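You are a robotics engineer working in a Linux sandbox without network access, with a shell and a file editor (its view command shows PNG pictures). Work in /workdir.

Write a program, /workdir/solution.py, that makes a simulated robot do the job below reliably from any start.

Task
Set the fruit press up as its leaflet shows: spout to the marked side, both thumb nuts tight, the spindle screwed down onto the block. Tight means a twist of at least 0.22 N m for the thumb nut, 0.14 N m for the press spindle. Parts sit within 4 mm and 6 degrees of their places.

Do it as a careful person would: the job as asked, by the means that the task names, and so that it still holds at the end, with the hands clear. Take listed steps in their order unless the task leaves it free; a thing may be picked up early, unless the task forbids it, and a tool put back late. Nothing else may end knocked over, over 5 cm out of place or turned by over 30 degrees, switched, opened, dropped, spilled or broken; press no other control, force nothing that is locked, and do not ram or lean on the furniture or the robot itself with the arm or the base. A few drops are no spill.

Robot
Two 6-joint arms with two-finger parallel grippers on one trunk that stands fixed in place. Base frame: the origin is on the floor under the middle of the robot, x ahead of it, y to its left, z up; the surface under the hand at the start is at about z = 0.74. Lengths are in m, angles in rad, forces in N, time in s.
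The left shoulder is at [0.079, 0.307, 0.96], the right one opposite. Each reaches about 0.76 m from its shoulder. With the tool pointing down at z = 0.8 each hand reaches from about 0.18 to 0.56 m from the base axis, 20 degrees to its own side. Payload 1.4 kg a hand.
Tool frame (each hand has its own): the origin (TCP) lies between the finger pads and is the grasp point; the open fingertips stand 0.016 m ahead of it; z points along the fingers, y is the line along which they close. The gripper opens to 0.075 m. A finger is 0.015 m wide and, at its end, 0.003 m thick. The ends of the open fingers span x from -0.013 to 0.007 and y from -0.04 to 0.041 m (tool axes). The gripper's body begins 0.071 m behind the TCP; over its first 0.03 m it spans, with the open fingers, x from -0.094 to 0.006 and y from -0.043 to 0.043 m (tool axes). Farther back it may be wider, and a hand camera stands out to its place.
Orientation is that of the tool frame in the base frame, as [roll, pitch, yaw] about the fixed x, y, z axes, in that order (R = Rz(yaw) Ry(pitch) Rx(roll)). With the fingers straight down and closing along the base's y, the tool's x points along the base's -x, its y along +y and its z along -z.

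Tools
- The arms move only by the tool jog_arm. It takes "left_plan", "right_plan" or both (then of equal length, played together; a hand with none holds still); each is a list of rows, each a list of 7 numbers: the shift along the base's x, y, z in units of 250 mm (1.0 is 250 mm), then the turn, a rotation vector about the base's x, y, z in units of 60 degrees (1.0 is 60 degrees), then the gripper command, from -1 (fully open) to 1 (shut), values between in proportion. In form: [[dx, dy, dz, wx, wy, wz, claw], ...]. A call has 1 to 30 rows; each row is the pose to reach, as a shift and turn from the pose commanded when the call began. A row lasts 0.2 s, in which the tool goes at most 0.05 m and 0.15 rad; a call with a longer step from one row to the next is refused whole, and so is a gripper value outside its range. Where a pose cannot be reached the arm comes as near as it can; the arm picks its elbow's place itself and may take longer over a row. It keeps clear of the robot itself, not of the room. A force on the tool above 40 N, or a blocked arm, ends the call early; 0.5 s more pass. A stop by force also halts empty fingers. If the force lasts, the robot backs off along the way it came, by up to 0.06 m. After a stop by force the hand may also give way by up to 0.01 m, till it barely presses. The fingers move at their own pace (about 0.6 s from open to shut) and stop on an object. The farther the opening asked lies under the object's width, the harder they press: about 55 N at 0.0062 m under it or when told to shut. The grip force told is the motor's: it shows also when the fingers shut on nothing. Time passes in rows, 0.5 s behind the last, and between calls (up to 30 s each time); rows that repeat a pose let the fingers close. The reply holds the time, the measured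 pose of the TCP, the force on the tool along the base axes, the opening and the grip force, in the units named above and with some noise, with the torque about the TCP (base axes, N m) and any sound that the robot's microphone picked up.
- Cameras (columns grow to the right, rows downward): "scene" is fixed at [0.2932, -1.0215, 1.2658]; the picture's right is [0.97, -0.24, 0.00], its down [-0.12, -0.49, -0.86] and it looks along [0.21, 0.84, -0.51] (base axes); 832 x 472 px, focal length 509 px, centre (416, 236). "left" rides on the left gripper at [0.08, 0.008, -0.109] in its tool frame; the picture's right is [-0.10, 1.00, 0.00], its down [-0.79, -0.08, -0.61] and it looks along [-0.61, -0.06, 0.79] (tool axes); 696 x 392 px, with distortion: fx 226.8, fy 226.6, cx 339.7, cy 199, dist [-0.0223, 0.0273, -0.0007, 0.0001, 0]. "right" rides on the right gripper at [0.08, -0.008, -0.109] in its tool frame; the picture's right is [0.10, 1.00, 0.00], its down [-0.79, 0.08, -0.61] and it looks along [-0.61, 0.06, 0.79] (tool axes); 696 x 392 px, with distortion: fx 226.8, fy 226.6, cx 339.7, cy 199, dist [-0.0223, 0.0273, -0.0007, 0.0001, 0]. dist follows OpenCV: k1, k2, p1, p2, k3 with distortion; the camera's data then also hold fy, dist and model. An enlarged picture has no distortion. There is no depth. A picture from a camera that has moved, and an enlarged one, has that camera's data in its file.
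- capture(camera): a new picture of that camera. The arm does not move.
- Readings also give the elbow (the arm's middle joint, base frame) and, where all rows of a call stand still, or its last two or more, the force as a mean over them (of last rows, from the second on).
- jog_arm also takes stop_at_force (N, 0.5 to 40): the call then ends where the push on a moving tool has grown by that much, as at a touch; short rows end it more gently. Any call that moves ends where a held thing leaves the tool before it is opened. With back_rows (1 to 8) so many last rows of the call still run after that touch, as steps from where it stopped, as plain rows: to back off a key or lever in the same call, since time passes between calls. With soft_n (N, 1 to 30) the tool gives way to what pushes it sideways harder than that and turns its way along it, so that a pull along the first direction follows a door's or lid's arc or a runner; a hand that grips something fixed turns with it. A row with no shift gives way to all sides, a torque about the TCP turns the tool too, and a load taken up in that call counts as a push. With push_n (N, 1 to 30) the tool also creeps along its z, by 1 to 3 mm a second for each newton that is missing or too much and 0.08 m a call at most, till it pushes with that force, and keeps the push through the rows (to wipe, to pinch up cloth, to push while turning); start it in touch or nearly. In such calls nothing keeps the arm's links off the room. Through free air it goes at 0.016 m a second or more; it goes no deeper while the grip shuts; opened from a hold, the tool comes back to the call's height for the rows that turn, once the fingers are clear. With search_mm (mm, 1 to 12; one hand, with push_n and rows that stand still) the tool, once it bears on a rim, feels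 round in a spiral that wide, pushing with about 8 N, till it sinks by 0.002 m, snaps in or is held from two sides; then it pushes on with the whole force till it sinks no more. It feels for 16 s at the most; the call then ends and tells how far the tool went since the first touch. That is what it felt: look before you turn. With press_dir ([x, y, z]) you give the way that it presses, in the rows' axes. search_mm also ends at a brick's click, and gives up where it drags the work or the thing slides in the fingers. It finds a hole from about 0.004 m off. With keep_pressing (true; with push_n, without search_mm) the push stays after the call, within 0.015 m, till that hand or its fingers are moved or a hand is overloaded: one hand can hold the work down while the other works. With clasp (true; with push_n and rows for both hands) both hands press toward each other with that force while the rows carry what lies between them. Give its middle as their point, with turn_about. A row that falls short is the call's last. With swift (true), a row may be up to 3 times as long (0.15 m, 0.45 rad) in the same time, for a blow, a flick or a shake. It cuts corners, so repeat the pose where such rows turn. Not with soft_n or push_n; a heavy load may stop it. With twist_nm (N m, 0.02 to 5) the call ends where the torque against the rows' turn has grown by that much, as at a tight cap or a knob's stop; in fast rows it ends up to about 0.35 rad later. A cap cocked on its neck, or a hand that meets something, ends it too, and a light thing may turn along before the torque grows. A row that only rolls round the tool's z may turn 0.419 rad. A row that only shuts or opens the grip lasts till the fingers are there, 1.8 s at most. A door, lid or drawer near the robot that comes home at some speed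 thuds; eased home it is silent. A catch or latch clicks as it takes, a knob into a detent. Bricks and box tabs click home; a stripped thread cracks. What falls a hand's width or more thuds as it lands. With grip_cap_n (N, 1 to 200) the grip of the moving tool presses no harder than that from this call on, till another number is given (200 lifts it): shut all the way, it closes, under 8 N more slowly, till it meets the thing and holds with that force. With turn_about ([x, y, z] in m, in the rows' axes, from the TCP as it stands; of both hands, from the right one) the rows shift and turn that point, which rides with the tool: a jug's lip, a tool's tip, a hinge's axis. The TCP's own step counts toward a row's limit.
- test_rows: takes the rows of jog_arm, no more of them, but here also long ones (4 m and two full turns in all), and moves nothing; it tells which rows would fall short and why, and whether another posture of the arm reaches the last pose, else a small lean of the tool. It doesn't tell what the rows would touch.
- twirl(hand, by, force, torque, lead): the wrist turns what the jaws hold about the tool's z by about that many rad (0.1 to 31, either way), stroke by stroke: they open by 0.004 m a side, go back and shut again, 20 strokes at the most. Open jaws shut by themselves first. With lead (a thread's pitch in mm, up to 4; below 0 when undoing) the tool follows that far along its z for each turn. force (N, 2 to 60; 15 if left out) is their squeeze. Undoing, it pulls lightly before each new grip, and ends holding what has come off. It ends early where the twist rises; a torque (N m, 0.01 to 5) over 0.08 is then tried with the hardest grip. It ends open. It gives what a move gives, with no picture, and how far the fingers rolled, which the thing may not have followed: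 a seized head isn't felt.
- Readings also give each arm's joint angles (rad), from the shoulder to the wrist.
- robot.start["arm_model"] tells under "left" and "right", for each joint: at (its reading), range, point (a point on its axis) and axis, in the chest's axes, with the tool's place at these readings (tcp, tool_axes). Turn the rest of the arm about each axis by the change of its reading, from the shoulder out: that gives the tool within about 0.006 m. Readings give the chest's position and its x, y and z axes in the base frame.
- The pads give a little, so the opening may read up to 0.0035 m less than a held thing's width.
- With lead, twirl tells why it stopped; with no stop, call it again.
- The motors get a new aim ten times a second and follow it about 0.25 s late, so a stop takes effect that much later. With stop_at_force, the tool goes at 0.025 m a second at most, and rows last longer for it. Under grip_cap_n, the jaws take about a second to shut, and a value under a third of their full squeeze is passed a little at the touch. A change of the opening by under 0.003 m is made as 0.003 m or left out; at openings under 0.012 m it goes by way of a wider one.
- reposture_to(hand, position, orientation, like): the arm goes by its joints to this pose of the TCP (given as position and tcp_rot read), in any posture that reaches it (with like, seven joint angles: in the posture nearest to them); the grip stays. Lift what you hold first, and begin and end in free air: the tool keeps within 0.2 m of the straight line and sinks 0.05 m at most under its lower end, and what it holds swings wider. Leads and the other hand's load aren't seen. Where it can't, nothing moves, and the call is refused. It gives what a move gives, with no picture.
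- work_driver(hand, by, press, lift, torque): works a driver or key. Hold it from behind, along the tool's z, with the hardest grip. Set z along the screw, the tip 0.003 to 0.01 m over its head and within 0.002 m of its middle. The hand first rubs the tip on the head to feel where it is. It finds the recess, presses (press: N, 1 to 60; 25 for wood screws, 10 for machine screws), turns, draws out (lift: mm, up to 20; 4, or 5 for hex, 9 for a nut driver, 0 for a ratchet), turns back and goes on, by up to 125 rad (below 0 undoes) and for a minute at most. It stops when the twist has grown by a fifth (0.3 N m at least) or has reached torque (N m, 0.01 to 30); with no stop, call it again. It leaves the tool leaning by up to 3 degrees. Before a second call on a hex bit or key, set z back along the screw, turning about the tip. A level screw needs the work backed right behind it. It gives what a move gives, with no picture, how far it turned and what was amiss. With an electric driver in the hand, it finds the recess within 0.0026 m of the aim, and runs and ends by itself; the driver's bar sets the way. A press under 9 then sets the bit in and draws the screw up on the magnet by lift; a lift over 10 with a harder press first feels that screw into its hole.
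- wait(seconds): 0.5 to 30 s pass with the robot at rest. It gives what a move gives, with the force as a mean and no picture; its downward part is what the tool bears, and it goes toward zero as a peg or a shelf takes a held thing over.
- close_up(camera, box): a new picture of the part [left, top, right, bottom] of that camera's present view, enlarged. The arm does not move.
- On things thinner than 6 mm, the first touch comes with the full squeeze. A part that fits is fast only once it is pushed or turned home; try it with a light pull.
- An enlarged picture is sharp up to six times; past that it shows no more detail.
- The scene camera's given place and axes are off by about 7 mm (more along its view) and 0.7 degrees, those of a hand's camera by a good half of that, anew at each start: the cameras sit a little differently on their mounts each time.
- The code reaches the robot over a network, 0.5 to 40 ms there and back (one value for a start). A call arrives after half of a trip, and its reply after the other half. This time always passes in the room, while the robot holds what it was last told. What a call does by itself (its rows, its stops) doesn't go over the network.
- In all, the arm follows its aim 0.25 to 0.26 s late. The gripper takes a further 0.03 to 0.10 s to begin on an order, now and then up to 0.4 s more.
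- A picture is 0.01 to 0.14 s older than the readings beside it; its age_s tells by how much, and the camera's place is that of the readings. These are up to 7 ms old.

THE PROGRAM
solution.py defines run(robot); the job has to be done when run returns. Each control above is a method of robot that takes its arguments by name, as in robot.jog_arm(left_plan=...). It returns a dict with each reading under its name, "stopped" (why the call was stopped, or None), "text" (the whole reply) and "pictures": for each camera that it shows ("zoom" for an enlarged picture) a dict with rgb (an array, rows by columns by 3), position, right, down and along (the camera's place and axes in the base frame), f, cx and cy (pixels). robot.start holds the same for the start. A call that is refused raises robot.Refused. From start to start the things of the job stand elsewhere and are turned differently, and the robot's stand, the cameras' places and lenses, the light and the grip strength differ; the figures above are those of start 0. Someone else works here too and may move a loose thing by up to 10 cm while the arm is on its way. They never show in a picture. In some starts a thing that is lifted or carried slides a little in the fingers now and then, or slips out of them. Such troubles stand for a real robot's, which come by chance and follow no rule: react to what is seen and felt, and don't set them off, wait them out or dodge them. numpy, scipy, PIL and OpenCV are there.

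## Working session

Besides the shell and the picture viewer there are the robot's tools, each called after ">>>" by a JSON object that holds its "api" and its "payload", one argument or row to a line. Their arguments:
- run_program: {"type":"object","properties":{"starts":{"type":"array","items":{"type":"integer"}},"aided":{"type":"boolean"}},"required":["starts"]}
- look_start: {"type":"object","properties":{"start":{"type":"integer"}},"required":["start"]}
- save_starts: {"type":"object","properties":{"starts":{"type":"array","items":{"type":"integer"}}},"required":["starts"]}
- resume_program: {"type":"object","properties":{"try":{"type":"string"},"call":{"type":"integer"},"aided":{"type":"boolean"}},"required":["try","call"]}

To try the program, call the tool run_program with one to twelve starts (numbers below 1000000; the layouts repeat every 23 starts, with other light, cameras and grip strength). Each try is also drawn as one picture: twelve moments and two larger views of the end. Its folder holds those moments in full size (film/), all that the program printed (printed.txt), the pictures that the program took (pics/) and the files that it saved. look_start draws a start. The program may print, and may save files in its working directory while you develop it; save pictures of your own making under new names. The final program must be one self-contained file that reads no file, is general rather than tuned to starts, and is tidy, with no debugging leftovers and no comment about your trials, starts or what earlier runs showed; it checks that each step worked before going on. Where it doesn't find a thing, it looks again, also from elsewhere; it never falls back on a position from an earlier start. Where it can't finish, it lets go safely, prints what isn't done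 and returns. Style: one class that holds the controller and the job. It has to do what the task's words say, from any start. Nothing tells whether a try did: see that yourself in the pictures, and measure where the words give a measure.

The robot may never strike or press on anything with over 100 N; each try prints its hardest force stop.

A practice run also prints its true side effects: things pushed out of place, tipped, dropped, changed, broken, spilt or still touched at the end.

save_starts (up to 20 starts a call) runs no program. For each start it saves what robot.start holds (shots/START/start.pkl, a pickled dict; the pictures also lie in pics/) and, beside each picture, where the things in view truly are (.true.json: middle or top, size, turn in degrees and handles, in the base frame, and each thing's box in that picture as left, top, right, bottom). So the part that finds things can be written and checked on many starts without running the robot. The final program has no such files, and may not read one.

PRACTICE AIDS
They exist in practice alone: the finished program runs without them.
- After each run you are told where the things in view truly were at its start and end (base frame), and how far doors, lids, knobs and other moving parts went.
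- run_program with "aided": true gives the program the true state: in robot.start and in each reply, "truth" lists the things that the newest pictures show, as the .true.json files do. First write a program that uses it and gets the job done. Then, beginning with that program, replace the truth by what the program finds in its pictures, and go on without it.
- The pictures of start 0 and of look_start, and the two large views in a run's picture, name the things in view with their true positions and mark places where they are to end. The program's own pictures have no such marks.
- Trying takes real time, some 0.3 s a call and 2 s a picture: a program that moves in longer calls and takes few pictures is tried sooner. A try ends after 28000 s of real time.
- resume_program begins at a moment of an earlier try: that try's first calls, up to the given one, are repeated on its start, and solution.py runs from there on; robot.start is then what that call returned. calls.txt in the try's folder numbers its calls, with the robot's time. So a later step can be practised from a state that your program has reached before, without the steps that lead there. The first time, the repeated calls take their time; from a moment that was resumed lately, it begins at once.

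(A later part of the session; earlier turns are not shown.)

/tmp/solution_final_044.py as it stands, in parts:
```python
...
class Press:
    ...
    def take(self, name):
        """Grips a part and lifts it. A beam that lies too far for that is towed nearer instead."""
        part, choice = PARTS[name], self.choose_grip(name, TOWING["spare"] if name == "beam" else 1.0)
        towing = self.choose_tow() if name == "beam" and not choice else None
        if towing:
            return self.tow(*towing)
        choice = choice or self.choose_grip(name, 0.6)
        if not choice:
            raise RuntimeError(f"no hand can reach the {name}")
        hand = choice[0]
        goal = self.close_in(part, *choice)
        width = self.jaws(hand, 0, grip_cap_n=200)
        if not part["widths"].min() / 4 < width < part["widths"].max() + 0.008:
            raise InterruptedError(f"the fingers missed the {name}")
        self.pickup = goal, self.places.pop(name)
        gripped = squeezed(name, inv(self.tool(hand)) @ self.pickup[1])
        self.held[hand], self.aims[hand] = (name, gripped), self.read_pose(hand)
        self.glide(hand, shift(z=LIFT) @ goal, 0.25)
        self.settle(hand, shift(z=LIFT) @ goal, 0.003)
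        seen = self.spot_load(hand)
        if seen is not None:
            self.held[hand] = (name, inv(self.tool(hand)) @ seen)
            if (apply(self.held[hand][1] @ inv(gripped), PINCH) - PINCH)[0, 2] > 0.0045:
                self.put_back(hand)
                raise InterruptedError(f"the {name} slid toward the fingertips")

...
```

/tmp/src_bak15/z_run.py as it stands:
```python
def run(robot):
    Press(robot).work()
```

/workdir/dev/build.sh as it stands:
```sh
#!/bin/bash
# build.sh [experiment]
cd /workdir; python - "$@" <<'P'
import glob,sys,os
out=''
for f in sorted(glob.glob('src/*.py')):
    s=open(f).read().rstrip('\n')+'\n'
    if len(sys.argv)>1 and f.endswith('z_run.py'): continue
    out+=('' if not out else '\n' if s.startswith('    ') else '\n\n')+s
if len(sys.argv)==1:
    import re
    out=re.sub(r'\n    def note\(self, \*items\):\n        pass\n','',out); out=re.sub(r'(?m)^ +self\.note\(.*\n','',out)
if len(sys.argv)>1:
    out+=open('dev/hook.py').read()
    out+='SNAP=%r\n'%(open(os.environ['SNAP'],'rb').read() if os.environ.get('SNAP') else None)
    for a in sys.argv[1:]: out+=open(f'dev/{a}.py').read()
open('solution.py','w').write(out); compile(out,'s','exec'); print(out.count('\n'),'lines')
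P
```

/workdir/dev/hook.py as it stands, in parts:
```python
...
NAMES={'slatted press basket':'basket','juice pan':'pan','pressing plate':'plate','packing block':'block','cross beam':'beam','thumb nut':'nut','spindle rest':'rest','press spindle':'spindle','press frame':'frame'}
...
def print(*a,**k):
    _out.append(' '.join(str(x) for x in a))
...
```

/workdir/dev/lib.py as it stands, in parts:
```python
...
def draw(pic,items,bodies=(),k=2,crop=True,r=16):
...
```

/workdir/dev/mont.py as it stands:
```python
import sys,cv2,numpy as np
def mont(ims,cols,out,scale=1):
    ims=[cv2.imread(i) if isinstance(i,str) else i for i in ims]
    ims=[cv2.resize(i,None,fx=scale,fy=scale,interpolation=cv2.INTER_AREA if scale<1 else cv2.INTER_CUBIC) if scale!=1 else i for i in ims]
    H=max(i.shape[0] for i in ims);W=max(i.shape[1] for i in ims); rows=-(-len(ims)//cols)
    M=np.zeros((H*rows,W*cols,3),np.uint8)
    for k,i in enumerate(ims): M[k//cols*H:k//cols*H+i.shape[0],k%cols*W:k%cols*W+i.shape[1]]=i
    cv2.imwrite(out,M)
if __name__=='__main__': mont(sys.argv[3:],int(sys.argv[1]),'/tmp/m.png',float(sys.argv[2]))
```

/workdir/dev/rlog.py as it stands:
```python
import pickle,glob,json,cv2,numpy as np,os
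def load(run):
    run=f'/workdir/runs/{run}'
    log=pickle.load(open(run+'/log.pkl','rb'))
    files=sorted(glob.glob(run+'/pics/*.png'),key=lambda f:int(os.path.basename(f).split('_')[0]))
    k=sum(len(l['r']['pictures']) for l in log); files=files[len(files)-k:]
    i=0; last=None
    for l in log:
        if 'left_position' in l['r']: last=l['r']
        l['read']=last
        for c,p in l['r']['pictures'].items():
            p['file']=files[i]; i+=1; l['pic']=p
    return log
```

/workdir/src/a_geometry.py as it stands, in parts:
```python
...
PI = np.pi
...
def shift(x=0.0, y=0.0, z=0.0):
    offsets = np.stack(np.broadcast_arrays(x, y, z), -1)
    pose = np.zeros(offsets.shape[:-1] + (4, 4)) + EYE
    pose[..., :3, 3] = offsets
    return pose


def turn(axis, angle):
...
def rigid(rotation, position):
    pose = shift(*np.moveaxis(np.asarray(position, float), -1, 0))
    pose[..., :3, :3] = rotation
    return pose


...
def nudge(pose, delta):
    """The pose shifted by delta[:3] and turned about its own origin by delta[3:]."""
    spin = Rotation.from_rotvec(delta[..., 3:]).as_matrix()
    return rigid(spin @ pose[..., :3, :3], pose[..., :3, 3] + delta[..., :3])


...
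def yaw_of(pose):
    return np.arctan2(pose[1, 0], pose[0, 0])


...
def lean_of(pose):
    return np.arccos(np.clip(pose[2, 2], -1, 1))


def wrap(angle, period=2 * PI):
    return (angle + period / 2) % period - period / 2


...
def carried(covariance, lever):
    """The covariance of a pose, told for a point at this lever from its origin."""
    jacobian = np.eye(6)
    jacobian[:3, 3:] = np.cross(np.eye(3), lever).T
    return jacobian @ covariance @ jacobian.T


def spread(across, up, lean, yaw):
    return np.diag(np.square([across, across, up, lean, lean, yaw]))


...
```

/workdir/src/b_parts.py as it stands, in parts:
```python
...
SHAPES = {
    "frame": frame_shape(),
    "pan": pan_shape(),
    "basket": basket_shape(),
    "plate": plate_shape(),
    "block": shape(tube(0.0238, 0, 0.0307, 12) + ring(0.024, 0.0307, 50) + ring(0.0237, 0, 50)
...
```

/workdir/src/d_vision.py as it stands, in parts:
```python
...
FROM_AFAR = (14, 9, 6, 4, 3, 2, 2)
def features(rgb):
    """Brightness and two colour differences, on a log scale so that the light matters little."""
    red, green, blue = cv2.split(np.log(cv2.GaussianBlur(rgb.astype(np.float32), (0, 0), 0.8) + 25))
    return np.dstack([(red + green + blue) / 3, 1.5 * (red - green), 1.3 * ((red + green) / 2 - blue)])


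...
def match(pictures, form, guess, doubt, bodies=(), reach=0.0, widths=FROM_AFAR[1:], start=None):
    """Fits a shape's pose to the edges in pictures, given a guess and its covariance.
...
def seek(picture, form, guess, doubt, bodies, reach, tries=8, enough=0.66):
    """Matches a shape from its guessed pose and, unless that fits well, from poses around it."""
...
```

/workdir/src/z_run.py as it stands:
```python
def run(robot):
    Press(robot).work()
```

```bash
cd /workdir; sed -n 462,698p solution.py; grep -h -B3 -A1 "left the tool; the" runs/0[234]*/dev.txt | grep -E "plan|took|stopped:" | cut -c1-110 | tail -90
```

```text
FROM_AFAR = (14, 9, 6, 4, 3, 2, 2)


def features(rgb):
    """Brightness and two colour differences, on a log scale so that the light matters little."""
    red, green, blue = cv2.split(np.log(cv2.GaussianBlur(rgb.astype(np.float32), (0, 0), 0.8) + 25))
    return np.dstack([(red + green + blue) / 3, 1.5 * (red - green), 1.3 * ((red + green) / 2 - blue)])


def project(picture, points):
    local = apply(inv(picture["pose"]), points)
    return local[..., :2] / np.maximum(local[..., 2:], 1e-3) * picture["f"] + picture["centre"]


def sample(image, pixels):
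    return cv2.remap(image, pixels.astype(np.float32), None, cv2.INTER_LINEAR, borderMode=cv2.BORDER_REPLICATE)


def in_view(picture, pixels):
    return ((pixels > 3) & (pixels < np.array(picture["rgb"].shape[1::-1]) - 4)).all(-1)


def blocked(bodies, eye, points, pad=0.001):
    result = np.zeros(len(points), bool)
    rays = unit(points - eye)
    for form, pose in bodies:
        middle = apply(pose, form["middle"])[0] - eye
        near = np.flatnonzero(middle @ middle - np.maximum(rays @ middle, 0) ** 2 < (form["radius"] + 0.005) ** 2)
        if len(near):
            local = inv(pose)
            result[near] |= hidden(form, apply(local, eye)[0], apply(local, points[near]), pad)
    return result


def outline(picture, form, pose, bodies):
    """The edge points of a shape that the picture shows: places, pixels and normals."""
    eye = picture["pose"][:3, 3]
    points, tangents = contours(form, apply(inv(pose), eye)[0])
    points, tangents = apply(pose, points), tangents @ pose[:3, :3].T
    pixels = project(picture, points)
    seen = in_view(picture, pixels) & (abs((tangents * unit(points - eye)).sum(1)) < 0.985)
    seen[seen] = ~(blocked([(form, pose)], eye, points[seen], -0.0004) | blocked(bodies, eye, points[seen]))
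    along = unit(project(picture, points[seen] + 1e-4 * tangents[seen]) - pixels[seen])
    return points[seen], pixels[seen], along[:, ::-1] * [-1, 1]


def crossings(picture, pixels, normals, reach):
    """Where edges cross each normal within reach (pixels), and how clear they are (0 to 1)."""
    track = pixels[:, None] + np.arange(-reach - 2, reach + 3)[:, None] * normals[:, None]
    sideways = (normals[:, ::-1] * [1.5, -1.5])[:, None]
    profile = sum(sample(picture["features"], track + k * sideways) for k in (-1, 0, 1))
    slope = norm(profile[:, 2:] - profile[:, :-2], axis=2) / 6
    before, here, after = slope[:, :-2], slope[:, 1:-1], slope[:, 2:]
    peak = (here > before) & (here >= after)
    places = np.arange(-reach, reach + 1) + peak * 0.5 * (before - after) / np.minimum(before - 2 * here + after, -1e-9)
    return places, peak * here ** 2 / (here ** 2 + 0.04 ** 2)


def edge_tensor(picture, blur):
    """The direction and clearness of the edges at each pixel."""
    if blur not in picture["tensors"]:
        image = cv2.GaussianBlur(picture["features"], (0, 0), blur)
        across, down = (cv2.Sobel(image, -1, dx, 1 - dx) * max(1, blur) / 8 for dx in (1, 0))
        tensor = np.dstack([(across * across).sum(2), (across * down).sum(2), (down * down).sum(2)])
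        total = tensor[..., :1] + tensor[..., 2:]
        picture["tensors"][blur] = tensor / np.sqrt((total + 1e-9) * (total + 0.04 ** 2))
    return picture["tensors"][blur]


def edge_fits(picture, blur, pixels, normals):
    """How well rows of pixels lie on edges with each row's normal (0 to 1)."""
    tensor = sample(edge_tensor(picture, blur), pixels)
    x, y = normals.T[..., None]
    return np.square(tensor[..., 0] * x * x + 2 * tensor[..., 1] * x * y + tensor[..., 2] * y * y)


def slide(picture, form, pose, bodies, reach):
    """Shifts a pose across the view, by up to reach (m), to where its outline fits best. Also tells how well."""
    points, pixels, normals = outline(picture, form, pose, bodies)
    if len(points) < 12:
        return pose, 0.0
    scale = picture["f"] / apply(inv(picture["pose"]), points)[:, 2].mean()
    stride = max(1.0, reach * scale / 22)
    steps = np.arange(-22, 23) * stride
    steps = np.stack(np.meshgrid(steps, steps), -1).reshape(-1, 2)
    steps = steps[norm(steps, axis=1) <= reach * scale + 1]
    some = slice(None, None, len(points) // 250 + 1)
    fits = edge_fits(picture, 0.35 * round(2 * stride), pixels[some, None] + steps, normals[some]).mean(0)
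    best = steps[np.argmax(fits * (1 - 0.1 * (norm(steps, axis=1) / (reach * scale + 1)) ** 2))]
    eye, middle = picture["pose"][:3, 3], points.mean(0)
    moved = middle + picture["pose"][:3, :2] @ best / scale
    return shift(*(eye + unit(moved - eye) * norm(middle - eye) - middle)) @ pose, fits.max()


def match(pictures, form, guess, doubt, bodies=(), reach=0.0, widths=FROM_AFAR[1:], start=None):
    """Fits a shape's pose to the edges in pictures, given a guess and its covariance.

    Gives the pose, its covariance and the share of its outline that lies on edges.
    """
    pose = guess if start is None else start
    pose = slide(pictures[0], form, pose, bodies, reach)[0] if reach else pose
    prior = inv(doubt)
    for width in widths:
        rows = []
        for picture in pictures:
            points, pixels, normals = outline(picture, form, pose, bodies)
            if len(points):
                local = apply(inv(picture["pose"]), points)
                slope = np.c_[normals, -(normals * local[:, :2]).sum(1) / local[:, 2]] * picture["f"] / local[:, 2:]
                slope = slope @ picture["pose"][:3, :3].T
                rows.append((np.c_[slope, np.cross(points - pose[:3, 3], slope)],
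                             *crossings(picture, pixels, normals, width + 2)))
        if sum(len(row[0]) for row in rows) < 20:
            return guess, doubt, 0.0
        jacobian, places, strengths = (np.vstack(column) for column in zip(*rows))
        step, pull = np.zeros(6), prior @ gap(pose, guess)
        for sigma in width / np.array([2, 2.5, 3]):
            misses = places - (jacobian @ step)[:, None]
            weights = strengths * np.exp(-0.5 * (misses / sigma) ** 2)
            weights /= (weights.sum(1, keepdims=True) + 0.15) * 9 * sigma ** 2
            information = jacobian.T @ (jacobian * weights.sum(1, keepdims=True)) + prior
            step = np.linalg.solve(information, jacobian.T @ (weights * places).sum(1) + pull)
        pose = nudge(pose, step)
    tolerance = np.maximum(1.0, 0.0003 * norm(jacobian[:, :3], axis=1, keepdims=True))
    return pose, inv(information), (strengths * np.exp(-0.5 * (misses / tolerance) ** 2)).max(1).mean()


def seek(picture, form, guess, doubt, bodies, reach, tries=8, enough=0.66):
    """Matches a shape from its guessed pose and, unless that fits well, from poses around it."""
    best = match([picture], form, guess, doubt, bodies, reach)
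    for offset in np.random.default_rng(0).multivariate_normal(np.zeros(6), doubt, tries):
        if best[2] < enough:
            fit = match([picture], form, guess, doubt, bodies, reach, FROM_AFAR, nudge(guess, offset))
            best = max(best, fit, key=lambda each: each[2])
    return best


def recognise(picture, form, guesses, doubt, bodies, reach, finalists=4):
    """Matches a shape from those of many guessed poses whose outlines fit best."""
    slid = [(*slide(picture, form, guess, bodies, reach), guess) for guess in guesses]
    slid = sorted(slid, key=lambda each: each[1])[-finalists:]
    fits = [match([picture], form, guess, doubt, bodies, 0, FROM_AFAR, pose) for pose, _, guess in slid]
    return max(fits, key=lambda fit: fit[2])


def by_spout(picture, pan, bodies):
    """The pan's pose turned to where its spout shows, near the expected turn if at all there. None if it's unclear."""
    angles = np.radians(np.arange(-180, 180, 2))
    poses, evidence, near = pan @ turn("z", angles), np.zeros(len(angles)), abs(angles) < 0.15
    for index, pose in enumerate(poses):
        _, pixels, normals = outline(picture, SHAPES["spout"], pose, bodies)
        evidence[index] = (edge_fits(picture, 1.4, pixels[:, None], normals) - 0.3).sum() if len(pixels) else 0
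    if evidence[near].max() > 5:
        evidence[~near] = 0
    return poses[np.argmax(evidence)] if evidence.max() > 11 else None


def by_face(picture, block):
    """The block's pose, turned over unless the dark bore shows at its foot. None if neither face is plain to see."""
    facing = unit(apply(inv(block), picture["pose"][:3, 3])[0] - SHAPES["block"]["middle"])[2]
    if abs(facing) < 0.3:
        return None
    circles = np.array([ring(radius, 0.031 * (facing > 0), 24, block)[0][1] for radius in (0.006, 0.019)])
    middle, rim = np.median(sample(picture["features"], project(picture, circles))[..., 0], axis=1)
    return block if (middle < rim - 0.3) == (facing < 0) else block @ RESTING["block"][2]


def make_out(picture, name, guess, doubt, bodies, reach, tries, enough=0.66):
    """Seeks a part. The pan fits fairly well at any turn, so its spout is sought apart."""
    fit = seek(picture, SHAPES[name], guess, doubt, bodies, reach, tries, enough)
    turned = by_spout(picture, fit[0], bodies) if name == "pan" and fit[2] > 0.4 else None
    if turned is not None and abs(gap(fit[0], turned)[5]) > 0.04:
        return match([picture], SHAPES[name], turned, doubt, bodies, 0, FROM_AFAR[3:])
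    return fit


def convincing(name, score):
    """Whether a match shows that the part is there. A shiny thread, as the spindle's, makes faint edges."""
    return score > (0.44 if name == "spindle" else 0.5)


def patches(colours, seen, tone, size):
    """The cells of a map that are the middles of patches of this tone and size; the clearest first."""
    tolerance = np.array([0.2, 0.05, 0.05]) + 0.2 * np.abs(tone)
    likeness = np.exp(-0.5 * np.square((colours - tone) / tolerance).sum(2)) * seen
    contrast = cv2.GaussianBlur(likeness, (0, 0), size) - cv2.GaussianBlur(likeness, (0, 0), 2 * size)
    peaks = (contrast > 0.02) & seen & (contrast == cv2.dilate(contrast, np.ones((int(size) * 2 + 1,) * 2)))
    return sorted(zip(*np.nonzero(peaks)), key=lambda cell: -contrast[cell])


def lettering(picture, frame):
    """How much brighter the middle of the frame's near face is than its ends."""
    x, z = np.meshgrid(np.linspace(-0.07, 0.07, 141), np.linspace(0.009, 0.018, 10))
    face = sample(picture["features"], project(picture, apply(frame, np.stack([x, 0 * x - 0.079, z], -1))))[..., 0]
    return (face[:, 42:99].mean(1) - np.median(np.c_[face[:, :35], face[:, -35:]], axis=1)).max()


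# What things look like: their tone against the table's wood, the point in the middle of that patch,
# its size, and the turn after which they look the same. Big things come first, as they hide the small ones.

RED, BLACK = (-0.6, 1.08, 0.37), (-1.0, -0.13, -0.27)
LOOKS = {
    "frame": (RED, (0, 0, 0.02), 0.05, PI),
    "leaflet": ((0.25, -0.13, -0.28), (0, 0.02, 0.04), 0.08, PI),
    "basket": ((-0.38, 0.18, 0.33), (0, 0, 0.045), 0.035, 0),
    "pan": ((-0.17, -0.19, -0.32), (0, 0, 0.01), 0.035, 2 * PI),
    "beam": (RED, (0, 0, 0.015), 0.05, PI),
    "plate": ((0.05, 0.08, 0.26), (0, 0, 0.012), 0.025, 0),
    "block": ((-0.25, 0.24, 0.4), (0, 0, 0.016), 0.018, 0),
    "rest": ((0.1, 0.04, 0.22), (0, 0, 0.028), 0.035, PI),
    "nut 1": (BLACK, (0, 0, 0.014), 0.011, PI / 4),
    "nut 2": (BLACK, (0, 0, 0.014), 0.011, PI / 4),
    "spindle": (BLACK, (0, 0, BAR_Z), 0.014, 2 * PI),
}
CELL, TALLEST = 0.005, 0.085
LIKELY, SURE = 0.53, 0.63
TABLE_MAP = np.stack(np.meshgrid(np.arange(-0.7, 0.7, CELL), np.arange(-0.36, 0.45, CELL), 0.0), -1)[:, :, 0]
# The left arm's base, shoulder and elbow angles from which its camera overlooks the table.
LOOKOUTS = [(0, -0.5, 1.7), (-0.35, 0, 1.35), (0, 0.3, 1.0), (0.5, 0, 1.6), (-0.35, 0, 1.6),
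            (-0.7, -0.5, 1.7), (0.9, -0.5, 1.7)]


def standing(name, point, rest):
    """The poses, one for each turn, in which a thing rests with the middle of its patch at a point."""
    _, anchor, _, period = LOOKS[name]
    period = period if abs(rest[2, 2]) > 0.5 else 2 * PI
    count = int(period * SHAPES[name]["radius"] / 0.008) + 1
    yaws = np.arctan2(point[1], point[0]) - PI / 2 + period * (np.arange(count) / count - 0.5)
    return shift(*point) @ turn("z", yaws) @ shift(*-apply(rest, anchor)[0]) @ rest


def shown(picture, form, pose, bodies):
    """The share of a shape's outline that lies in the picture and isn't hidden by other bodies."""
    whole = dict(picture, centre=np.array(picture["rgb"].shape[1::-1]) / 2, f=1.0)
    return len(outline(picture, form, pose, bodies)[0]) / max(len(outline(whole, form, pose, [])[0]), 1)

  [167] stopped: stopped in row 1 (right hand): the held thing left the tool; the commanded pose is now the me
[117 169s] took right beam 0.0359
  [118] stopped: stopped in row 6 (right hand): the held thing left the tool; the commanded pose is now the me
[217 283s] took right basket 0.009
  [218] stopped: stopped in row 6 (right hand): the held thing left the tool; the commanded pose is now the me
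[300 383s] took right plate 0.0245
[303 386s] plan plate right cost 0.79 final tilt 30 heading 7 at 
  [304] stopped: stopped in row 3 (right hand): the held thing left the tool; the commanded pose is now the me
[1014 1421s] took right spindle 0.0103
[1017 1423s] plan spindle right cost 1.11 final tilt 82 heading -5 at 
  [1018] stopped: stopped in row 1 (right hand): the held thing left the tool; the commanded pose is now the m
[433 487s] took right beam 0.0358
  [435] stopped: stopped in row 6 (right hand): the held thing left the tool; the commanded pose is now the me
[1087 1482s] took right spindle 0.0106
  [1088] stopped: stopped in row 6 (right hand): the held thing left the tool; the commanded pose is now the m
  [852] stopped: stopped in row 24 (right hand): the held thing left the tool; the commanded pose is now the m
[1055 1310s] took right spindle 0.0106
[1058 1313s] plan spindle right cost 1.21 final tilt 80 heading 11 at 
  [1059] stopped: stopped in row 6 (right hand): the held thing left the tool; the commanded pose is now the m
  [915] stopped: stopped in row 12 (right hand): the held thing left the tool; the commanded pose is now the m
  [939] stopped: stopped in row 3 (right hand): the held thing left the tool; the commanded pose is now the me
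  [954] stopped: stopped in row 13 (right hand): the held thing left the tool; the commanded pose is now the m
[358 397s] plan block left cost 1.3 final tilt 50 heading -7 at 
  [359] stopped: stopped in row 7 (left hand): the held thing left the tool; the commanded pose is now the mea
[255 295s] took left plate 0.0241
  [256] stopped: stopped in row 6 (left hand): the held thing left the tool; the commanded pose is now the mea
[275 320s] took left plate 0.0241
  [276] stopped: stopped in row 6 (left hand): the held thing left the tool; the commanded pose is now the mea
[315 375s] took left plate 0.0244
  [317] stopped: stopped in row 3 (left hand): the held thing left the tool; the commanded pose is now the mea
[487 554s] plan beam right cost 2.28 final tilt 1 heading -89 at 
  [488] stopped: stopped in row 6 (right hand): the held thing left the tool; the commanded pose is now the me
  [236] stopped: stopped in row 15 (left hand): the held thing left the tool; the commanded pose is now the me
  [231] stopped: stopped in row 5 (left hand): the held thing left the tool; the commanded pose is now the mea
[420 455s] took right beam 0.037
  [421] stopped: stopped in row 6 (right hand): the held thing left the tool; the commanded pose is now the me
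[141 184s] took left pan 0.0031
  [142] stopped: stopped in row 6 (left hand): the held thing left the tool; the commanded pose is now the mea
[590 693s] took right nut 1 0.032
  [591] stopped: stopped in row 6 (right hand): the held thing left the tool; the commanded pose is now the me
[983 1358s] plan spindle right cost 1.41 final tilt 82 heading -12 at 
  [984] stopped: stopped in row 12 (right hand): the held thing left the tool; the commanded pose is now the m
[356 436s] plan plate left cost 1.01 final tilt 10 heading 82 at 
  [357] stopped: stopped in row 1 (left hand): the held thing left the tool; the commanded pose is now the mea
[326 322s] took right basket 0.0101
  [327] stopped: stopped in row 6 (right hand): the held thing left the tool; the commanded pose is now the me
[564 584s] plan beam right cost 1.0 final tilt 30 heading 90 at 
  [565] stopped: stopped in row 5 (right hand): the held thing left the tool; the commanded pose is now the me
[276 311s] took right plate 0.0245
  [278] stopped: stopped in row 1 (right hand): the held thing left the tool; the commanded pose is now the me
  [131] stopped: stopped in row 8 (left hand): the held thing left the tool; the commanded pose is now the mea
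  [426] stopped: stopped in row 2 (right hand): the held thing left the tool; the commanded pose is now the me
  [444] stopped: stopped in row 2 (right hand): the held thing left the tool; the commanded pose is now the me
  [461] stopped: stopped in row 2 (right hand): the held thing left the tool; the commanded pose is now the me
  [474] stopped: stopped in row 1 (right hand): the held thing left the tool; the commanded pose is now the me
[487 548s] took right beam 0.0358
  [489] stopped: stopped in row 1 (right hand): the held thing left the tool; the commanded pose is now the me
[345 424s] took left plate 0.0244
  [346] stopped: stopped in row 6 (left hand): the held thing left the tool; the commanded pose is now the mea
[244 269s] plan basket right cost 0.64 final tilt 29 heading 72 at 
  [245] stopped: stopped in row 8 (right hand): the held thing left the tool; the commanded pose is now the me
[287 310s] plan plate left cost 0.98 final tilt 45 heading -38 at 
  [288] stopped: stopped in row 7 (left hand): the held thing left the tool; the commanded pose is now the mea
[452 508s] took right beam 0.0359
  [453] stopped: stopped in row 6 (right hand): the held thing left the tool; the commanded pose is now the me
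[1049 1452s] took right spindle 0.0104
  [1052] stopped: stopped in row 1 (right hand): the held thing left the tool; the commanded pose is now the m
[110 136s] took left pan 0.0026
  [111] stopped: stopped in row 7 (left hand): the held thing left the tool; the commanded pose is now the mea
[426 460s] took right plate 0.0244
  [427] stopped: stopped in row 6 (right hand): the held thing left the tool; the commanded pose is now the me
[452 495s] plan plate right cost 0.89 final tilt 40 heading -8 at 
  [453] stopped: stopped in row 10 (right hand): the held thing left the tool; the commanded pose is now the m
[220 264s] plan basket right cost 0.71 final tilt 30 heading -58 at 
  [221] stopped: stopped in row 5 (right hand): the held thing left the tool; the commanded pose is now the me
[470 499s] plan beam right cost 5.1 final tilt 49 heading 89 at 
  [471] stopped: stopped in row 8 (right hand): the held thing left the tool; the commanded pose is now the me
  [839] stopped: stopped in row 8 (right hand): the held thing left the tool; the commanded pose is now the me
[321 392s] took right basket 0.0086
  [324] stopped: stopped in row 3 (right hand): the held thing left the tool; the commanded pose is now the me
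[343 422s] plan basket right cost 0.62 final tilt 40 heading 67 at 
  [344] stopped: stopped in row 8 (right hand): the held thing left the tool; the commanded pose is now the me
[122 150s] took left pan 0.0022
  [123] stopped: stopped in row 6 (left hand): the held thing left the tool; the commanded pose is now the mea
[269 364s] plan pan left cost 1.38 final tilt 40 heading -57 at 
  [270] stopped: stopped in row 6 (left hand): the held thing left the tool; the commanded pose is now the mea
[225 248s] plan basket right cost 0.59 final tilt 39 heading 59 at 
  [227] stopped: stopped in row 6 (right hand): the held thing left the tool; the commanded pose is now the me
[236 258s] took right basket 0.008
  [237] stopped: stopped in row 6 (right hand): the held thing left the tool; the commanded pose is now the me
```

```bash
cd /workdir; cat > solution.py <<'E'
def run(robot):
    s=robot.start
    print({k:v for k,v in s.items() if k.startswith('right_')})
    for c in ('left','right'):
        r=robot.capture(camera=c)
        for t in r.get('truth',[]):
            if t['name'] in('cross beam','press frame','juice pan'): print(c,{k:t[k] for k in('name','centre','yaw','tilt') if k in t})
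E
```

```text
(no output)
```

>>> {"api": "resume_program", "payload": {
  "try": "045_start1028",
  "call": 484,
  "aided": true
}}

```text
start 1028: the program ran to its end; ended at 521 s after 2 calls; force stops 0; side effects: press beam is still touched; picture: runs/048_start1028/film.png
truly, at the start (base frame, m): juice pan middle [0.425, 0.205, 0.751], turned -89.0 degrees; slatted press basket middle [0.495, -0.198, 0.782], turned -85.0 degrees; pressing plate middle [0.282, 0.375, 0.754], turned -29.0 degrees; packing block middle [0.511, 0.434, 0.756], turned 114.0 degrees; cross beam middle [0.642, -0.358, 0.751], turned -4.0 degrees; thumb nut middle [0.365, -0.279, 0.793], turned -108.0 degrees; thumb nut middle [0.349, -0.327, 0.793], turned -108.0 degrees; press spindle middle [0.604, -0.18, 0.748], turned -180.0 degrees; spindle rest middle [0.348, -0.331, 0.761], turned -108.0 degrees; press frame middle [0.495, 0.0, 0.833], turned -90.0 degrees
truly, at the end (base frame, m): juice pan middle [0.479, 0.0, 0.777], turned -90.0 degrees; slatted press basket middle [0.495, 0.0, 0.812], turned -97.0 degrees; pressing plate middle [0.494, 0.002, 0.846], turned -147.0 degrees; packing block middle [0.494, 0.002, 0.86], turned 52.0 degrees; cross beam middle [0.494, -0.001, 0.945], turned 92.0 degrees; thumb nut middle [0.365, -0.279, 0.793], turned -108.0 degrees; thumb nut middle [0.349, -0.327, 0.793], turned -108.0 degrees; press spindle middle [0.604, -0.18, 0.748], turned -180.0 degrees; press frame middle [0.495, 0.0, 0.833], turned -90.0 degrees; press leaflet middle [0.807, 0.001, 0.873], turned -96.0 degrees; spindle rest middle [0.348, -0.331, 0.761], turned -108.0 degrees
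{'right_position': [0.4948, -0.0012, 0.9682], 'right_tcp_rot': [-2.983, 0.906, -1.383], 'right_contact_force': [0.8, -0.3, -3.3], 'right_moment': [-0.06, 0.01, -0.02], 'right_grip_width': 0.0358, 'right_grasp_force': 50.0, 'right_joint angles': [0.426, 0.661, 0.0, 1.148, 0.831, 0.77, -1.04], 'right_elbow': [0.226, -0.2252, 1.168]}
left {'name': 'juice pan', 'centre': [0.479, 0.0, 0.777], 'yaw': -90.0, 'tilt': 0}
left {'name': 'cross beam', 'centre': [0.494, -0.001, 0.945], 'yaw': 92.0, 'tilt': 1}
left {'name': 'press frame', 'centre': [0.495, 0.0, 0.833], 'yaw': -90.0, 'tilt': 0}
right {'name': 'juice pan', 'centre': [0.479, 0.0, 0.777], 'yaw': -90.0, 'tilt': 0}
right {'name': 'cross beam', 'centre': [0.494, -0.001, 0.945], 'yaw': 92.0, 'tilt': 1}
right {'name': 'press frame', 'centre': [0.495, 0.0, 0.833], 'yaw': -90.0, 'tilt': 0}
```

>>> {"api": "resume_program", "payload": {
  "try": "045_start1028",
  "call": 491,
  "aided": true
}}

```text
start 1028: the program ran to its end; ended at 526 s after 2 calls; force stops 0; side effects: press beam is still touched; picture: runs/049_start1028/film.png
truly, at the start (base frame, m): juice pan middle [0.425, 0.205, 0.751], turned -89.0 degrees; slatted press basket middle [0.495, -0.198, 0.782], turned -85.0 degrees; pressing plate middle [0.282, 0.375, 0.754], turned -29.0 degrees; packing block middle [0.511, 0.434, 0.756], turned 114.0 degrees; cross beam middle [0.642, -0.358, 0.751], turned -4.0 degrees; thumb nut middle [0.365, -0.279, 0.793], turned -108.0 degrees; thumb nut middle [0.349, -0.327, 0.793], turned -108.0 degrees; press spindle middle [0.604, -0.18, 0.748], turned -180.0 degrees; spindle rest middle [0.348, -0.331, 0.761], turned -108.0 degrees; press frame middle [0.495, 0.0, 0.833], turned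 -90.0 degrees
truly, at the end (base frame, m): juice pan middle [0.479, 0.0, 0.777], turned -90.0 degrees; slatted press basket middle [0.495, 0.0, 0.812], turned -97.0 degrees; pressing plate middle [0.494, 0.002, 0.846], turned -147.0 degrees; packing block middle [0.494, 0.002, 0.86], turned 52.0 degrees; cross beam middle [0.495, -0.001, 0.945], turned 92.0 degrees; thumb nut middle [0.365, -0.279, 0.793], turned -108.0 degrees; thumb nut middle [0.349, -0.327, 0.793], turned -108.0 degrees; press spindle middle [0.604, -0.18, 0.748], turned -180.0 degrees; press frame middle [0.495, 0.0, 0.833], turned -90.0 degrees; press leaflet middle [0.807, 0.001, 0.873], turned -96.0 degrees; spindle rest middle [0.348, -0.331, 0.761], turned -108.0 degrees
{'right_position': [0.4962, -0.0015, 0.9686], 'right_tcp_rot': [-2.955, 0.904, -1.354], 'right_contact_force': [0.6, -0.7, -4.1], 'right_moment': [-0.05, -0.06, -0.07], 'right_grip_width': 0.0358, 'right_grasp_force': 49.9, 'right_joint angles': [0.424, 0.656, 0.0, 1.155, 0.819, 0.771, -1.052], 'right_elbow': [0.2249, -0.225, 1.169]}
left {'name': 'juice pan', 'centre': [0.479, 0.0, 0.777], 'yaw': -90.0, 'tilt': 0}
left {'name': 'cross beam', 'centre': [0.495, -0.001, 0.945], 'yaw': 92.0, 'tilt': 1}
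left {'name': 'press frame', 'centre': [0.495, 0.0, 0.833], 'yaw': -90.0, 'tilt': 0}
right {'name': 'juice pan', 'centre': [0.479, 0.0, 0.777], 'yaw': -90.0, 'tilt': 0}
right {'name': 'cross beam', 'centre': [0.495, -0.001, 0.945], 'yaw': 92.0, 'tilt': 1}
right {'name': 'press frame', 'centre': [0.495, 0.0, 0.833], 'yaw': -90.0, 'tilt': 0}
```

>>> {"api": "resume_program", "payload": {
  "try": "045_start1028",
  "call": 496,
  "aided": true
}}

```text
start 1028: the program ran to its end; ended at 532 s after 2 calls; force stops 0; side effects: press beam is still touched; picture: runs/050_start1028/film.png
truly, at the start (base frame, m): juice pan middle [0.425, 0.205, 0.751], turned -89.0 degrees; slatted press basket middle [0.495, -0.198, 0.782], turned -85.0 degrees; pressing plate middle [0.282, 0.375, 0.754], turned -29.0 degrees; packing block middle [0.511, 0.434, 0.756], turned 114.0 degrees; cross beam middle [0.642, -0.358, 0.751], turned -4.0 degrees; thumb nut middle [0.365, -0.279, 0.793], turned -108.0 degrees; thumb nut middle [0.349, -0.327, 0.793], turned -108.0 degrees; press spindle middle [0.604, -0.18, 0.748], turned -180.0 degrees; spindle rest middle [0.348, -0.331, 0.761], turned -108.0 degrees; press frame middle [0.495, 0.0, 0.833], turned -90.0 degrees
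truly, at the end (base frame, m): juice pan middle [0.479, 0.0, 0.777], turned -90.0 degrees; slatted press basket middle [0.495, 0.0, 0.812], turned -97.0 degrees; pressing plate middle [0.494, 0.002, 0.846], turned -147.0 degrees; packing block middle [0.494, 0.002, 0.86], turned 52.0 degrees; cross beam middle [0.496, 0.0, 0.937], turned 92.0 degrees; thumb nut middle [0.365, -0.279, 0.793], turned -108.0 degrees; thumb nut middle [0.349, -0.327, 0.793], turned -108.0 degrees; press spindle middle [0.604, -0.18, 0.748], turned -180.0 degrees; press frame middle [0.495, 0.0, 0.833], turned -90.0 degrees; press leaflet middle [0.807, 0.001, 0.873], turned -96.0 degrees; spindle rest middle [0.348, -0.331, 0.761], turned -108.0 degrees
{'right_position': [0.4955, 0.0004, 0.9583], 'right_tcp_rot': [-2.932, 0.897, -1.345], 'right_contact_force': [-1.9, -1.0, 0.6], 'right_moment': [-0.37, 0.05, 0.06], 'right_grip_width': 0.0358, 'right_grasp_force': 49.9, 'right_joint angles': [0.431, 0.639, 0.0, 1.227, 0.742, 0.787, -1.038], 'right_elbow': [0.2209, -0.226, 1.172]}
left {'name': 'juice pan', 'centre': [0.479, 0.0, 0.777], 'yaw': -90.0, 'tilt': 0}
left {'name': 'cross beam', 'centre': [0.496, 0.0, 0.937], 'yaw': 92.0, 'tilt': 2}
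left {'name': 'press frame', 'centre': [0.495, 0.0, 0.833], 'yaw': -90.0, 'tilt': 0}
right {'name': 'juice pan', 'centre': [0.479, 0.0, 0.777], 'yaw': -90.0, 'tilt': 0}
right {'name': 'cross beam', 'centre': [0.496, 0.0, 0.937], 'yaw': 92.0, 'tilt': 2}
right {'name': 'press frame', 'centre': [0.495, 0.0, 0.833], 'yaw': -90.0, 'tilt': 0}
```

>>> {"api": "resume_program", "payload": {
  "try": "045_start1028",
  "call": 508,
  "aided": true
}}

```text
start 1028: the program ran to its end; ended at 546 s after 2 calls; force stops 0; side effects: press beam is still touched; picture: runs/051_start1028/film.png
truly, at the start (base frame, m): juice pan middle [0.425, 0.205, 0.751], turned -89.0 degrees; slatted press basket middle [0.495, -0.198, 0.782], turned -85.0 degrees; pressing plate middle [0.282, 0.375, 0.754], turned -29.0 degrees; packing block middle [0.511, 0.434, 0.756], turned 114.0 degrees; cross beam middle [0.642, -0.358, 0.751], turned -4.0 degrees; thumb nut middle [0.365, -0.279, 0.793], turned -108.0 degrees; thumb nut middle [0.349, -0.327, 0.793], turned -108.0 degrees; press spindle middle [0.604, -0.18, 0.748], turned -180.0 degrees; spindle rest middle [0.348, -0.331, 0.761], turned -108.0 degrees; press frame middle [0.495, 0.0, 0.833], turned -90.0 degrees
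truly, at the end (base frame, m): juice pan middle [0.479, 0.0, 0.777], turned -90.0 degrees; slatted press basket middle [0.495, 0.0, 0.812], turned -97.0 degrees; pressing plate middle [0.494, 0.002, 0.846], turned -147.0 degrees; packing block middle [0.494, 0.002, 0.86], turned 52.0 degrees; cross beam middle [0.496, 0.002, 0.938], turned 92.0 degrees; thumb nut middle [0.365, -0.279, 0.793], turned -108.0 degrees; thumb nut middle [0.349, -0.327, 0.793], turned -108.0 degrees; press spindle middle [0.604, -0.18, 0.748], turned -180.0 degrees; press frame middle [0.495, 0.0, 0.833], turned -90.0 degrees; press leaflet middle [0.807, 0.001, 0.873], turned -96.0 degrees; spindle rest middle [0.348, -0.331, 0.761], turned -108.0 degrees
{'right_position': [0.495, 0.0022, 0.96], 'right_tcp_rot': [-2.941, 0.915, -1.338], 'right_contact_force': [1.1, -0.6, -0.8], 'right_moment': [0.29, -0.04, -0.07], 'right_grip_width': 0.0358, 'right_grasp_force': 49.9, 'right_joint angles': [0.429, 0.649, 0.0, 1.21, 0.756, 0.764, -1.044], 'right_elbow': [0.2229, -0.225, 1.17]}
left {'name': 'juice pan', 'centre': [0.479, 0.0, 0.777], 'yaw': -90.0, 'tilt': 0}
left {'name': 'cross beam', 'centre': [0.496, 0.002, 0.938], 'yaw': 92.0, 'tilt': 1}
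left {'name': 'press frame', 'centre': [0.495, 0.0, 0.833], 'yaw': -90.0, 'tilt': 0}
right {'name': 'juice pan', 'centre': [0.479, 0.0, 0.777], 'yaw': -90.0, 'tilt': 0}
right {'name': 'cross beam', 'centre': [0.496, 0.002, 0.938], 'yaw': 92.0, 'tilt': 1}
right {'name': 'press frame', 'centre': [0.495, 0.0, 0.833], 'yaw': -90.0, 'tilt': 0}
```

```bash
cd /workdir; dev/build.sh; cmp solution.py /tmp/solution_final_044.py && echo restored; cp -r src /tmp/src_bak16; cd dev; cat > b2.py <<'E'
from lib import *
import re
for d in sorted(glob.glob('/workdir/runs/0[234]*/log.pkl')):
    run=d.split('/')[-2]; L=pickle.load(open(d,'rb'))
    held=None
    for i,l in enumerate(L):
        if l.get('extra') and 'held' in l['extra']:
            h=[v[0] for v in l['extra']['held'].values() if v]
            if h: held=h[0]
        if 'left the tool' in (l['r'].get('stopped') or ''):
            t=open(d.replace('log.pkl','dev.txt')).read() if os.path.exists(d.replace('log.pkl','dev.txt')) else ''
            pre=t.split(f"[{l['n']}] stopped")[0]; m=re.findall(r'took \w+ (\w+)',pre); name=m[-1] if m else held
            hand='left' if 'left hand' in l['r']['stopped'] else 'right'
            p=np.array(l['r'][hand+'_position']); res=None
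            for k in L[i+1:i+40]:
                c=[t for t in k['r'].get('truth') or [] if NAMES.get(t['name'])==name]
                if c: res=min(c,key=lambda t:norm(np.array(t['centre'])-p)); break
            if res: print(run,l['n'],name,'tcp z %.3f'%(p[2]-.74),'-> tilt',res['tilt'],'z %.3f'%(res['centre'][2]-.74),'moved %.3f'%norm((res['centre']-p)[:2]), 'giveup' if 'Giving up: the '+name in t or 'reach the '+name in t else '')
            else: print(run,l['n'],name,'unseen')
E
python b2.py
```

```text
1982 lines
restoredTraceback (most recent call last):
  File "/workdir/dev/b2.py", line 18, in <module>
    if res: print(run,l['n'],name,'tcp z %.3f'%(p[2]-.74),'-> tilt',res['tilt'],'z %.3f'%(res['centre'][2]-.74),'moved %.3f'%norm((res['centre']-p)[:2]), 'giveup' if 'Giving up: the '+name in t or 'reach the '+name in t else '')
                                                                                                                                                                      ~~~~~~~~~~~~~~~~~^~~~~
TypeError: can only concatenate str (not "NoneType") to str
```

```bash
cd /workdir/dev; cat > b3.py <<'E'
from lib import *
P='/workdir/runs/045_start1028/pics/'
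def pic(i):
    j=json.load(open(P+f'{i}_zoom.json')); rgb=cv2.imread(P+f'{i}_zoom.png')[...,::-1].copy()
    R=Rotation.from_matrix(np.array([j['right'],j['down'],j['along']],float).T).as_matrix()
    return dict(rgb=rgb,features=features(rgb),tensors={},f=j['f'],centre=np.array([j['cx'],j['cy']])-.5,pose=rigid(R,j['position']))
F=shift(.495,0,.74)@turn('z',-PI/2); B=shift(.494,-.001,.9345)@turn('z',np.radians(92))
ims=[]
for a,b in((522,523),(524,525),(527,528)):
    p,q=pic(a),pic(b)
    bodies=[(SHAPES['basket'],F@shift(z=.03)),(SHAPES['pan'],F@shift(z=.026)),(SHAPES['block'],F@shift(z=.104))]
    best=None; eye=p['pose'][:3,3]
    for k in range(60):
        r=np.random.default_rng(k).normal(size=3)*.04*(k>0)
        g=nudge(shift(*eye),np.r_[0,0,0,r])@shift(*-eye)@F
        f=match([p],SHAPES['frame'],g,carried(spread(.008,.008,.05,.05),F[:3,3]-eye),bodies+[(SHAPES['beam'],g@inv(F)@B)],.03,FROM_AFAR)
        if best is None or f[2]>best[2]: best=f
    Fs=best[0]; g=Fs@inv(F)@B
    bb=seek(q,SHAPES['beam'],g,spread(.004,.004,.05,.05),[],.01,10,.9)
    rel=inv(Fs)@bb[0]
    print(a,'frame',round(best[2],2),'sd yaw',np.degrees(np.sqrt(best[1][5,5])).round(2),'beam',round(bb[2],2),'sd yaw',np.degrees(np.sqrt(bb[1][5,5])).round(2),'rel',rel[:3,3].round(4),'yaw',np.degrees(wrap(yaw_of(rel),PI)).round(2),'lean',np.degrees(lean_of(rel)).round(2))
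    ims+=[draw(p,[(SHAPES['frame'],Fs)],bodies,1,False),draw(q,[(SHAPES['beam'],bb[0])],(),1,False)]
mont(ims,2,'/tmp/m.png')
E
python b3.py; grep -h -A12 "INSTALL beam" /dev/null; for r in 047_start1051 047_start1097 043_start177; do echo $r; sed -n '/INSTALL beam/,/INSTALL nut/p' ../runs/$r/dev.txt | grep -E "bearing|gauge" | cut -c1-150 | head -22; done
```

```text
522 frame 0.0 sd yaw 2.86 beam 0.44 sd yaw 1.11 rel [0.0051 0.0019 0.2013] yaw 4.12 lean 5.98
524 frame 0.81 sd yaw 0.19 beam 0.72 sd yaw 0.37 rel [0.002  0.0007 0.1944] yaw 1.44 lean 0.79
527 frame 0.79 sd yaw 0.27 beam 0.54 sd yaw 0.97 rel [0.0007 0.0006 0.1946] yaw 1.68 lean 1.11
047_start1051
[541 586s] bearing right frame 0.0 [0.0, 0.0, 0.0, 0.0, 0.0, 0.0] 
[542 586s] gauge right beam 0.77 [-0.1, -0.0, -0.1, -0.1, 0.1, 0.1] vs true [0.7, 0.9, 1.5, -0.3, -1.3, 180.0]
[544 589s] bearing left frame 0.72 [-1.9, -0.6, -0.3, 0.1, 0.0, 0.1] 
[545 589s] gauge left beam 0.84 [-0.2, -0.8, -0.9, -1.0, -1.0, 0.1] vs true [0.6, 0.2, 0.7, 2.0, -0.1, -179.9]
[554 597s] bearing right frame 0.0 [0.0, 0.0, 0.0, 0.0, 0.0, 0.0] 
[555 597s] gauge right beam 0.74 [-0.2, 0.6, 0.4, 0.3, 0.7, 0.1] vs true [1.0, 0.1, 0.9, -1.3, 0.2, -179.8]
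[556 597s] bearing left frame 0.82 [-2.1, -0.9, -0.4, 0.0, -0.0, 0.0] 
[557 597s] gauge left beam 0.86 [0.4, -0.0, -0.8, -0.4, -0.5, -0.3] vs true [1.5, -0.5, -0.3, -0.6, 0.9, 179.7]
[559 601s] bearing left frame 0.79 [0.8, 1.1, 0.1, 0.0, 0.1, -0.0] 
[560 601s] gauge left beam 0.87 [-0.7, 2.4, -0.7, -0.4, 0.3, 0.1] vs true [0.5, 2.0, -0.2, -0.9, -1.0, -179.9]
[577 619s] bearing right frame 0.54 [2.2, -0.7, -2.1, -0.2, -0.0, 0.0] 
[578 619s] gauge right beam 0.86 [-0.8, 0.7, 3.1, 1.2, -0.3, -0.0] vs true [-0.2, -1.1, 1.9, -0.1, -1.6, 179.8]
[579 619s] bearing left frame 0.69 [0.2, 1.5, -0.6, -0.0, 0.2, 0.0] 
[580 619s] gauge left beam 0.9 [-0.6, 1.8, 1.5, 0.1, -0.3, 0.0] vs true [-0.1, -0.1, 0.4, 0.1, 0.1, 179.8]
[582 622s] bearing left frame 0.75 [-1.1, 0.7, -0.1, 0.1, -0.0, -0.0] 
[583 622s] gauge left beam 0.89 [0.3, 0.7, 1.6, 0.2, -0.9, 0.5] vs true [0.8, -1.1, 0.5, 1.0, 0.1, -179.7]
047_start1097
[490 577s] bearing right frame 0.0 [0.0, 0.0, 0.0, 0.0, 0.0, 0.0] 
[491 577s] gauge right beam 0.84 [0.2, 0.2, 0.1, 0.1, 0.1, -0.1] vs true [3.3, -2.2, 0.3, -0.2, -0.5, 179.7]
[493 580s] bearing left frame 0.77 [0.1, -0.5, -1.2, 0.1, -0.1, -0.0] 
[494 580s] gauge left beam 0.86 [0.0, 1.8, -0.6, -1.2, -1.2, -0.9] vs true [3.1, -0.6, -0.5, -2.3, 1.4, 178.9]
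[497 582s] bearing right frame 0.0 [0.0, 0.0, 0.0, 0.0, 0.0, 0.0] 
[498 582s] gauge right beam 0.85 [-0.0, -1.3, 1.0, 0.6, 0.2, 0.1] vs true [3.1, -2.6, 0.8, 0.3, -1.0, 179.9]
[499 582s] bearing left frame 0.82 [-0.1, -0.4, -1.2, 0.1, -0.0, -0.0] 
[500 582s] gauge left beam 0.81 [-0.4, 0.6, 0.5, -0.5, -1.2, -0.5] vs true [2.8, -0.6, 0.3, -2.0, 0.8, 179.3]
[502 586s] bearing left frame 0.78 [-1.6, 1.4, -0.6, 0.1, 0.3, 0.1] 
[503 586s] gauge left beam 0.82 [-2.6, 0.3, 0.4, -0.3, 1.2, 0.2] vs true [0.5, -1.0, 0.3, -1.9, -0.5, -179.9]
[509 590s] bearing right frame 0.0 [0.0, 0.0, 0.0, 0.0, 0.0, 0.0] 
[510 590s] gauge right beam 0.82 [1.7, -2.1, -0.3, 0.6, 0.6, 0.4] vs true [2.2, -2.6, 0.5, -1.1, 1.1, -179.5]
[511 590s] bearing left frame 0.8 [-1.0, 0.5, -0.6, 0.1, 0.2, 0.1] 
[512 590s] gauge left beam 0.83 [-0.2, 0.2, -0.6, -0.4, 0.2, 0.0] vs true [0.4, -0.3, 0.2, -0.5, -0.4, -179.9]
[514 595s] bearing left frame 0.82 [-0.5, -1.0, -0.1, -0.1, -0.2, 0.2] 
[515 595s] gauge left beam 0.89 [1.3, 0.2, -0.8, 0.0, -0.6, -0.2] vs true [1.8, 0.6, -0.0, -0.8, -0.2, 179.8]
[526 608s] bearing right frame 0.46 [1.1, 0.8, 0.5, -0.1, 0.1, -0.1] 
[527 608s] gauge right beam 0.89 [1.9, -4.6, -0.6, 0.7, 0.1, -0.4] vs true [1.0, -3.3, -1.3, -0.2, 1.0, -179.5]
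[528 608s] bearing left frame 0.75 [-0.1, 0.5, 0.0, 0.1, -0.1, 0.1] 
[529 608s] gauge left beam 0.87 [2.5, -0.8, 0.7, 0.1, -0.9, -0.4] vs true [1.6, 0.5, 0.0, 1.4, 0.2, -179.4]
[531 613s] bearing left frame 0.67 [-0.6, 4.5, -2.9, 0.3, -0.0, -0.0] 
[532 613s] gauge left beam 0.9 [1.9, -3.6, 2.8, 0.0, 0.6, -0.3] vs true [0.9, -2.3, 2.1, -0.9, -0.0, -179.4]
043_start177
[463 520s] bearing right frame 0.0 [0.0, 0.0, 0.0, 0.0, 0.0, 0.0] 
[464 520s] gauge right beam 0.65 [0.4, -0.2, -0.7, -0.4, -0.1, -0.2] vs true [2.6, 1.0, 0.2, -0.6, 2.1, 180.0]
[466 523s] bearing left frame 0.77 [-1.5, -0.6, 0.5, 0.1, -0.0, -0.0] 
[467 523s] gauge left beam 0.81 [-0.0, -1.2, -1.1, 2.9, -0.2, -0.2] vs true [2.2, -1.0, -0.3, -0.6, -3.0, 179.9]
[471 526s] bearing right frame 0.0 [0.0, 0.0, 0.0, 0.0, 0.0, 0.0] 
[472 526s] gauge right beam 0.66 [-3.3, -1.5, 6.9, -5.9, 0.2, -2.9] vs true [0.1, -2.3, 6.6, 0.1, 9.0, 175.1]
[473 526s] bearing left frame 0.82 [-1.6, -0.5, 0.5, 0.1, -0.0, -0.0] 
[474 526s] gauge left beam 0.8 [-0.6, 0.3, -0.8, 1.2, 0.2, 1.0] vs true [2.8, -0.5, -1.1, 0.3, -1.9, 179.2]
[476 530s] bearing left frame 0.81 [-0.1, 2.8, 1.0, 0.0, 0.2, -0.0] 
[477 530s] gauge left beam 0.86 [-3.3, 0.8, -0.3, 1.6, 0.8, 1.5] vs true [0.1, 0.0, 0.4, 1.2, -2.5, 179.7]
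[481 533s] bearing right frame 0.0 [0.0, 0.0, 0.0, 0.0, 0.0, 0.0] 
[482 533s] gauge right beam 0.65 [-1.1, 0.8, -3.0, 0.0, 1.7, 2.1] vs true [-2.3, 2.0, -2.2, -2.6, -0.1, -178.7]
[483 533s] bearing left frame 0.79 [-0.0, 2.7, 1.0, 0.0, 0.1, -0.0] 
[484 533s] gauge left beam 0.86 [1.0, -1.8, -1.3, 0.6, 0.5, 0.6] vs true [-0.2, -0.5, -0.5, 0.7, -0.8, 179.7]
[486 536s] bearing left frame 0.8 [-1.6, -0.2, -0.9, -0.0, 0.0, -0.0] 
[487 536s] gauge left beam 0.8 [1.2, -1.1, 0.6, 0.6, -0.2, 0.9] vs true [0.0, 0.2, 1.4, 0.3, 0.9, -180.0]
[502 554s] bearing right frame 0.68 [3.0, -2.5, -3.6, -0.2, -0.0, -0.1] 
[503 554s] gauge right beam 0.85 [-1.2, 1.0, 2.6, 0.9, 0.3, -0.0] vs true [-1.0, -0.1, 2.9, 0.5, -1.4, 179.9]
[504 554s] bearing left frame 0.75 [-1.9, 0.6, -0.6, 0.1, 0.1, -0.0] 
[505 554s] gauge left beam 0.85 [0.9, 0.1, -0.7, -0.3, -0.9, -0.4] vs true [1.1, -1.0, -0.4, -1.3, 0.5, 179.5]
[507 557s] bearing left frame 0.8 [1.3, 3.5, -3.9, 0.2, -0.1, 0.2] 
[508 557s] gauge left beam 0.9 [-0.7, -0.1, 4.3, -0.0, -0.4, -0.0] vs true [-0.5, -1.3, 4.7, -0.5, 0.1, 179.9]
```

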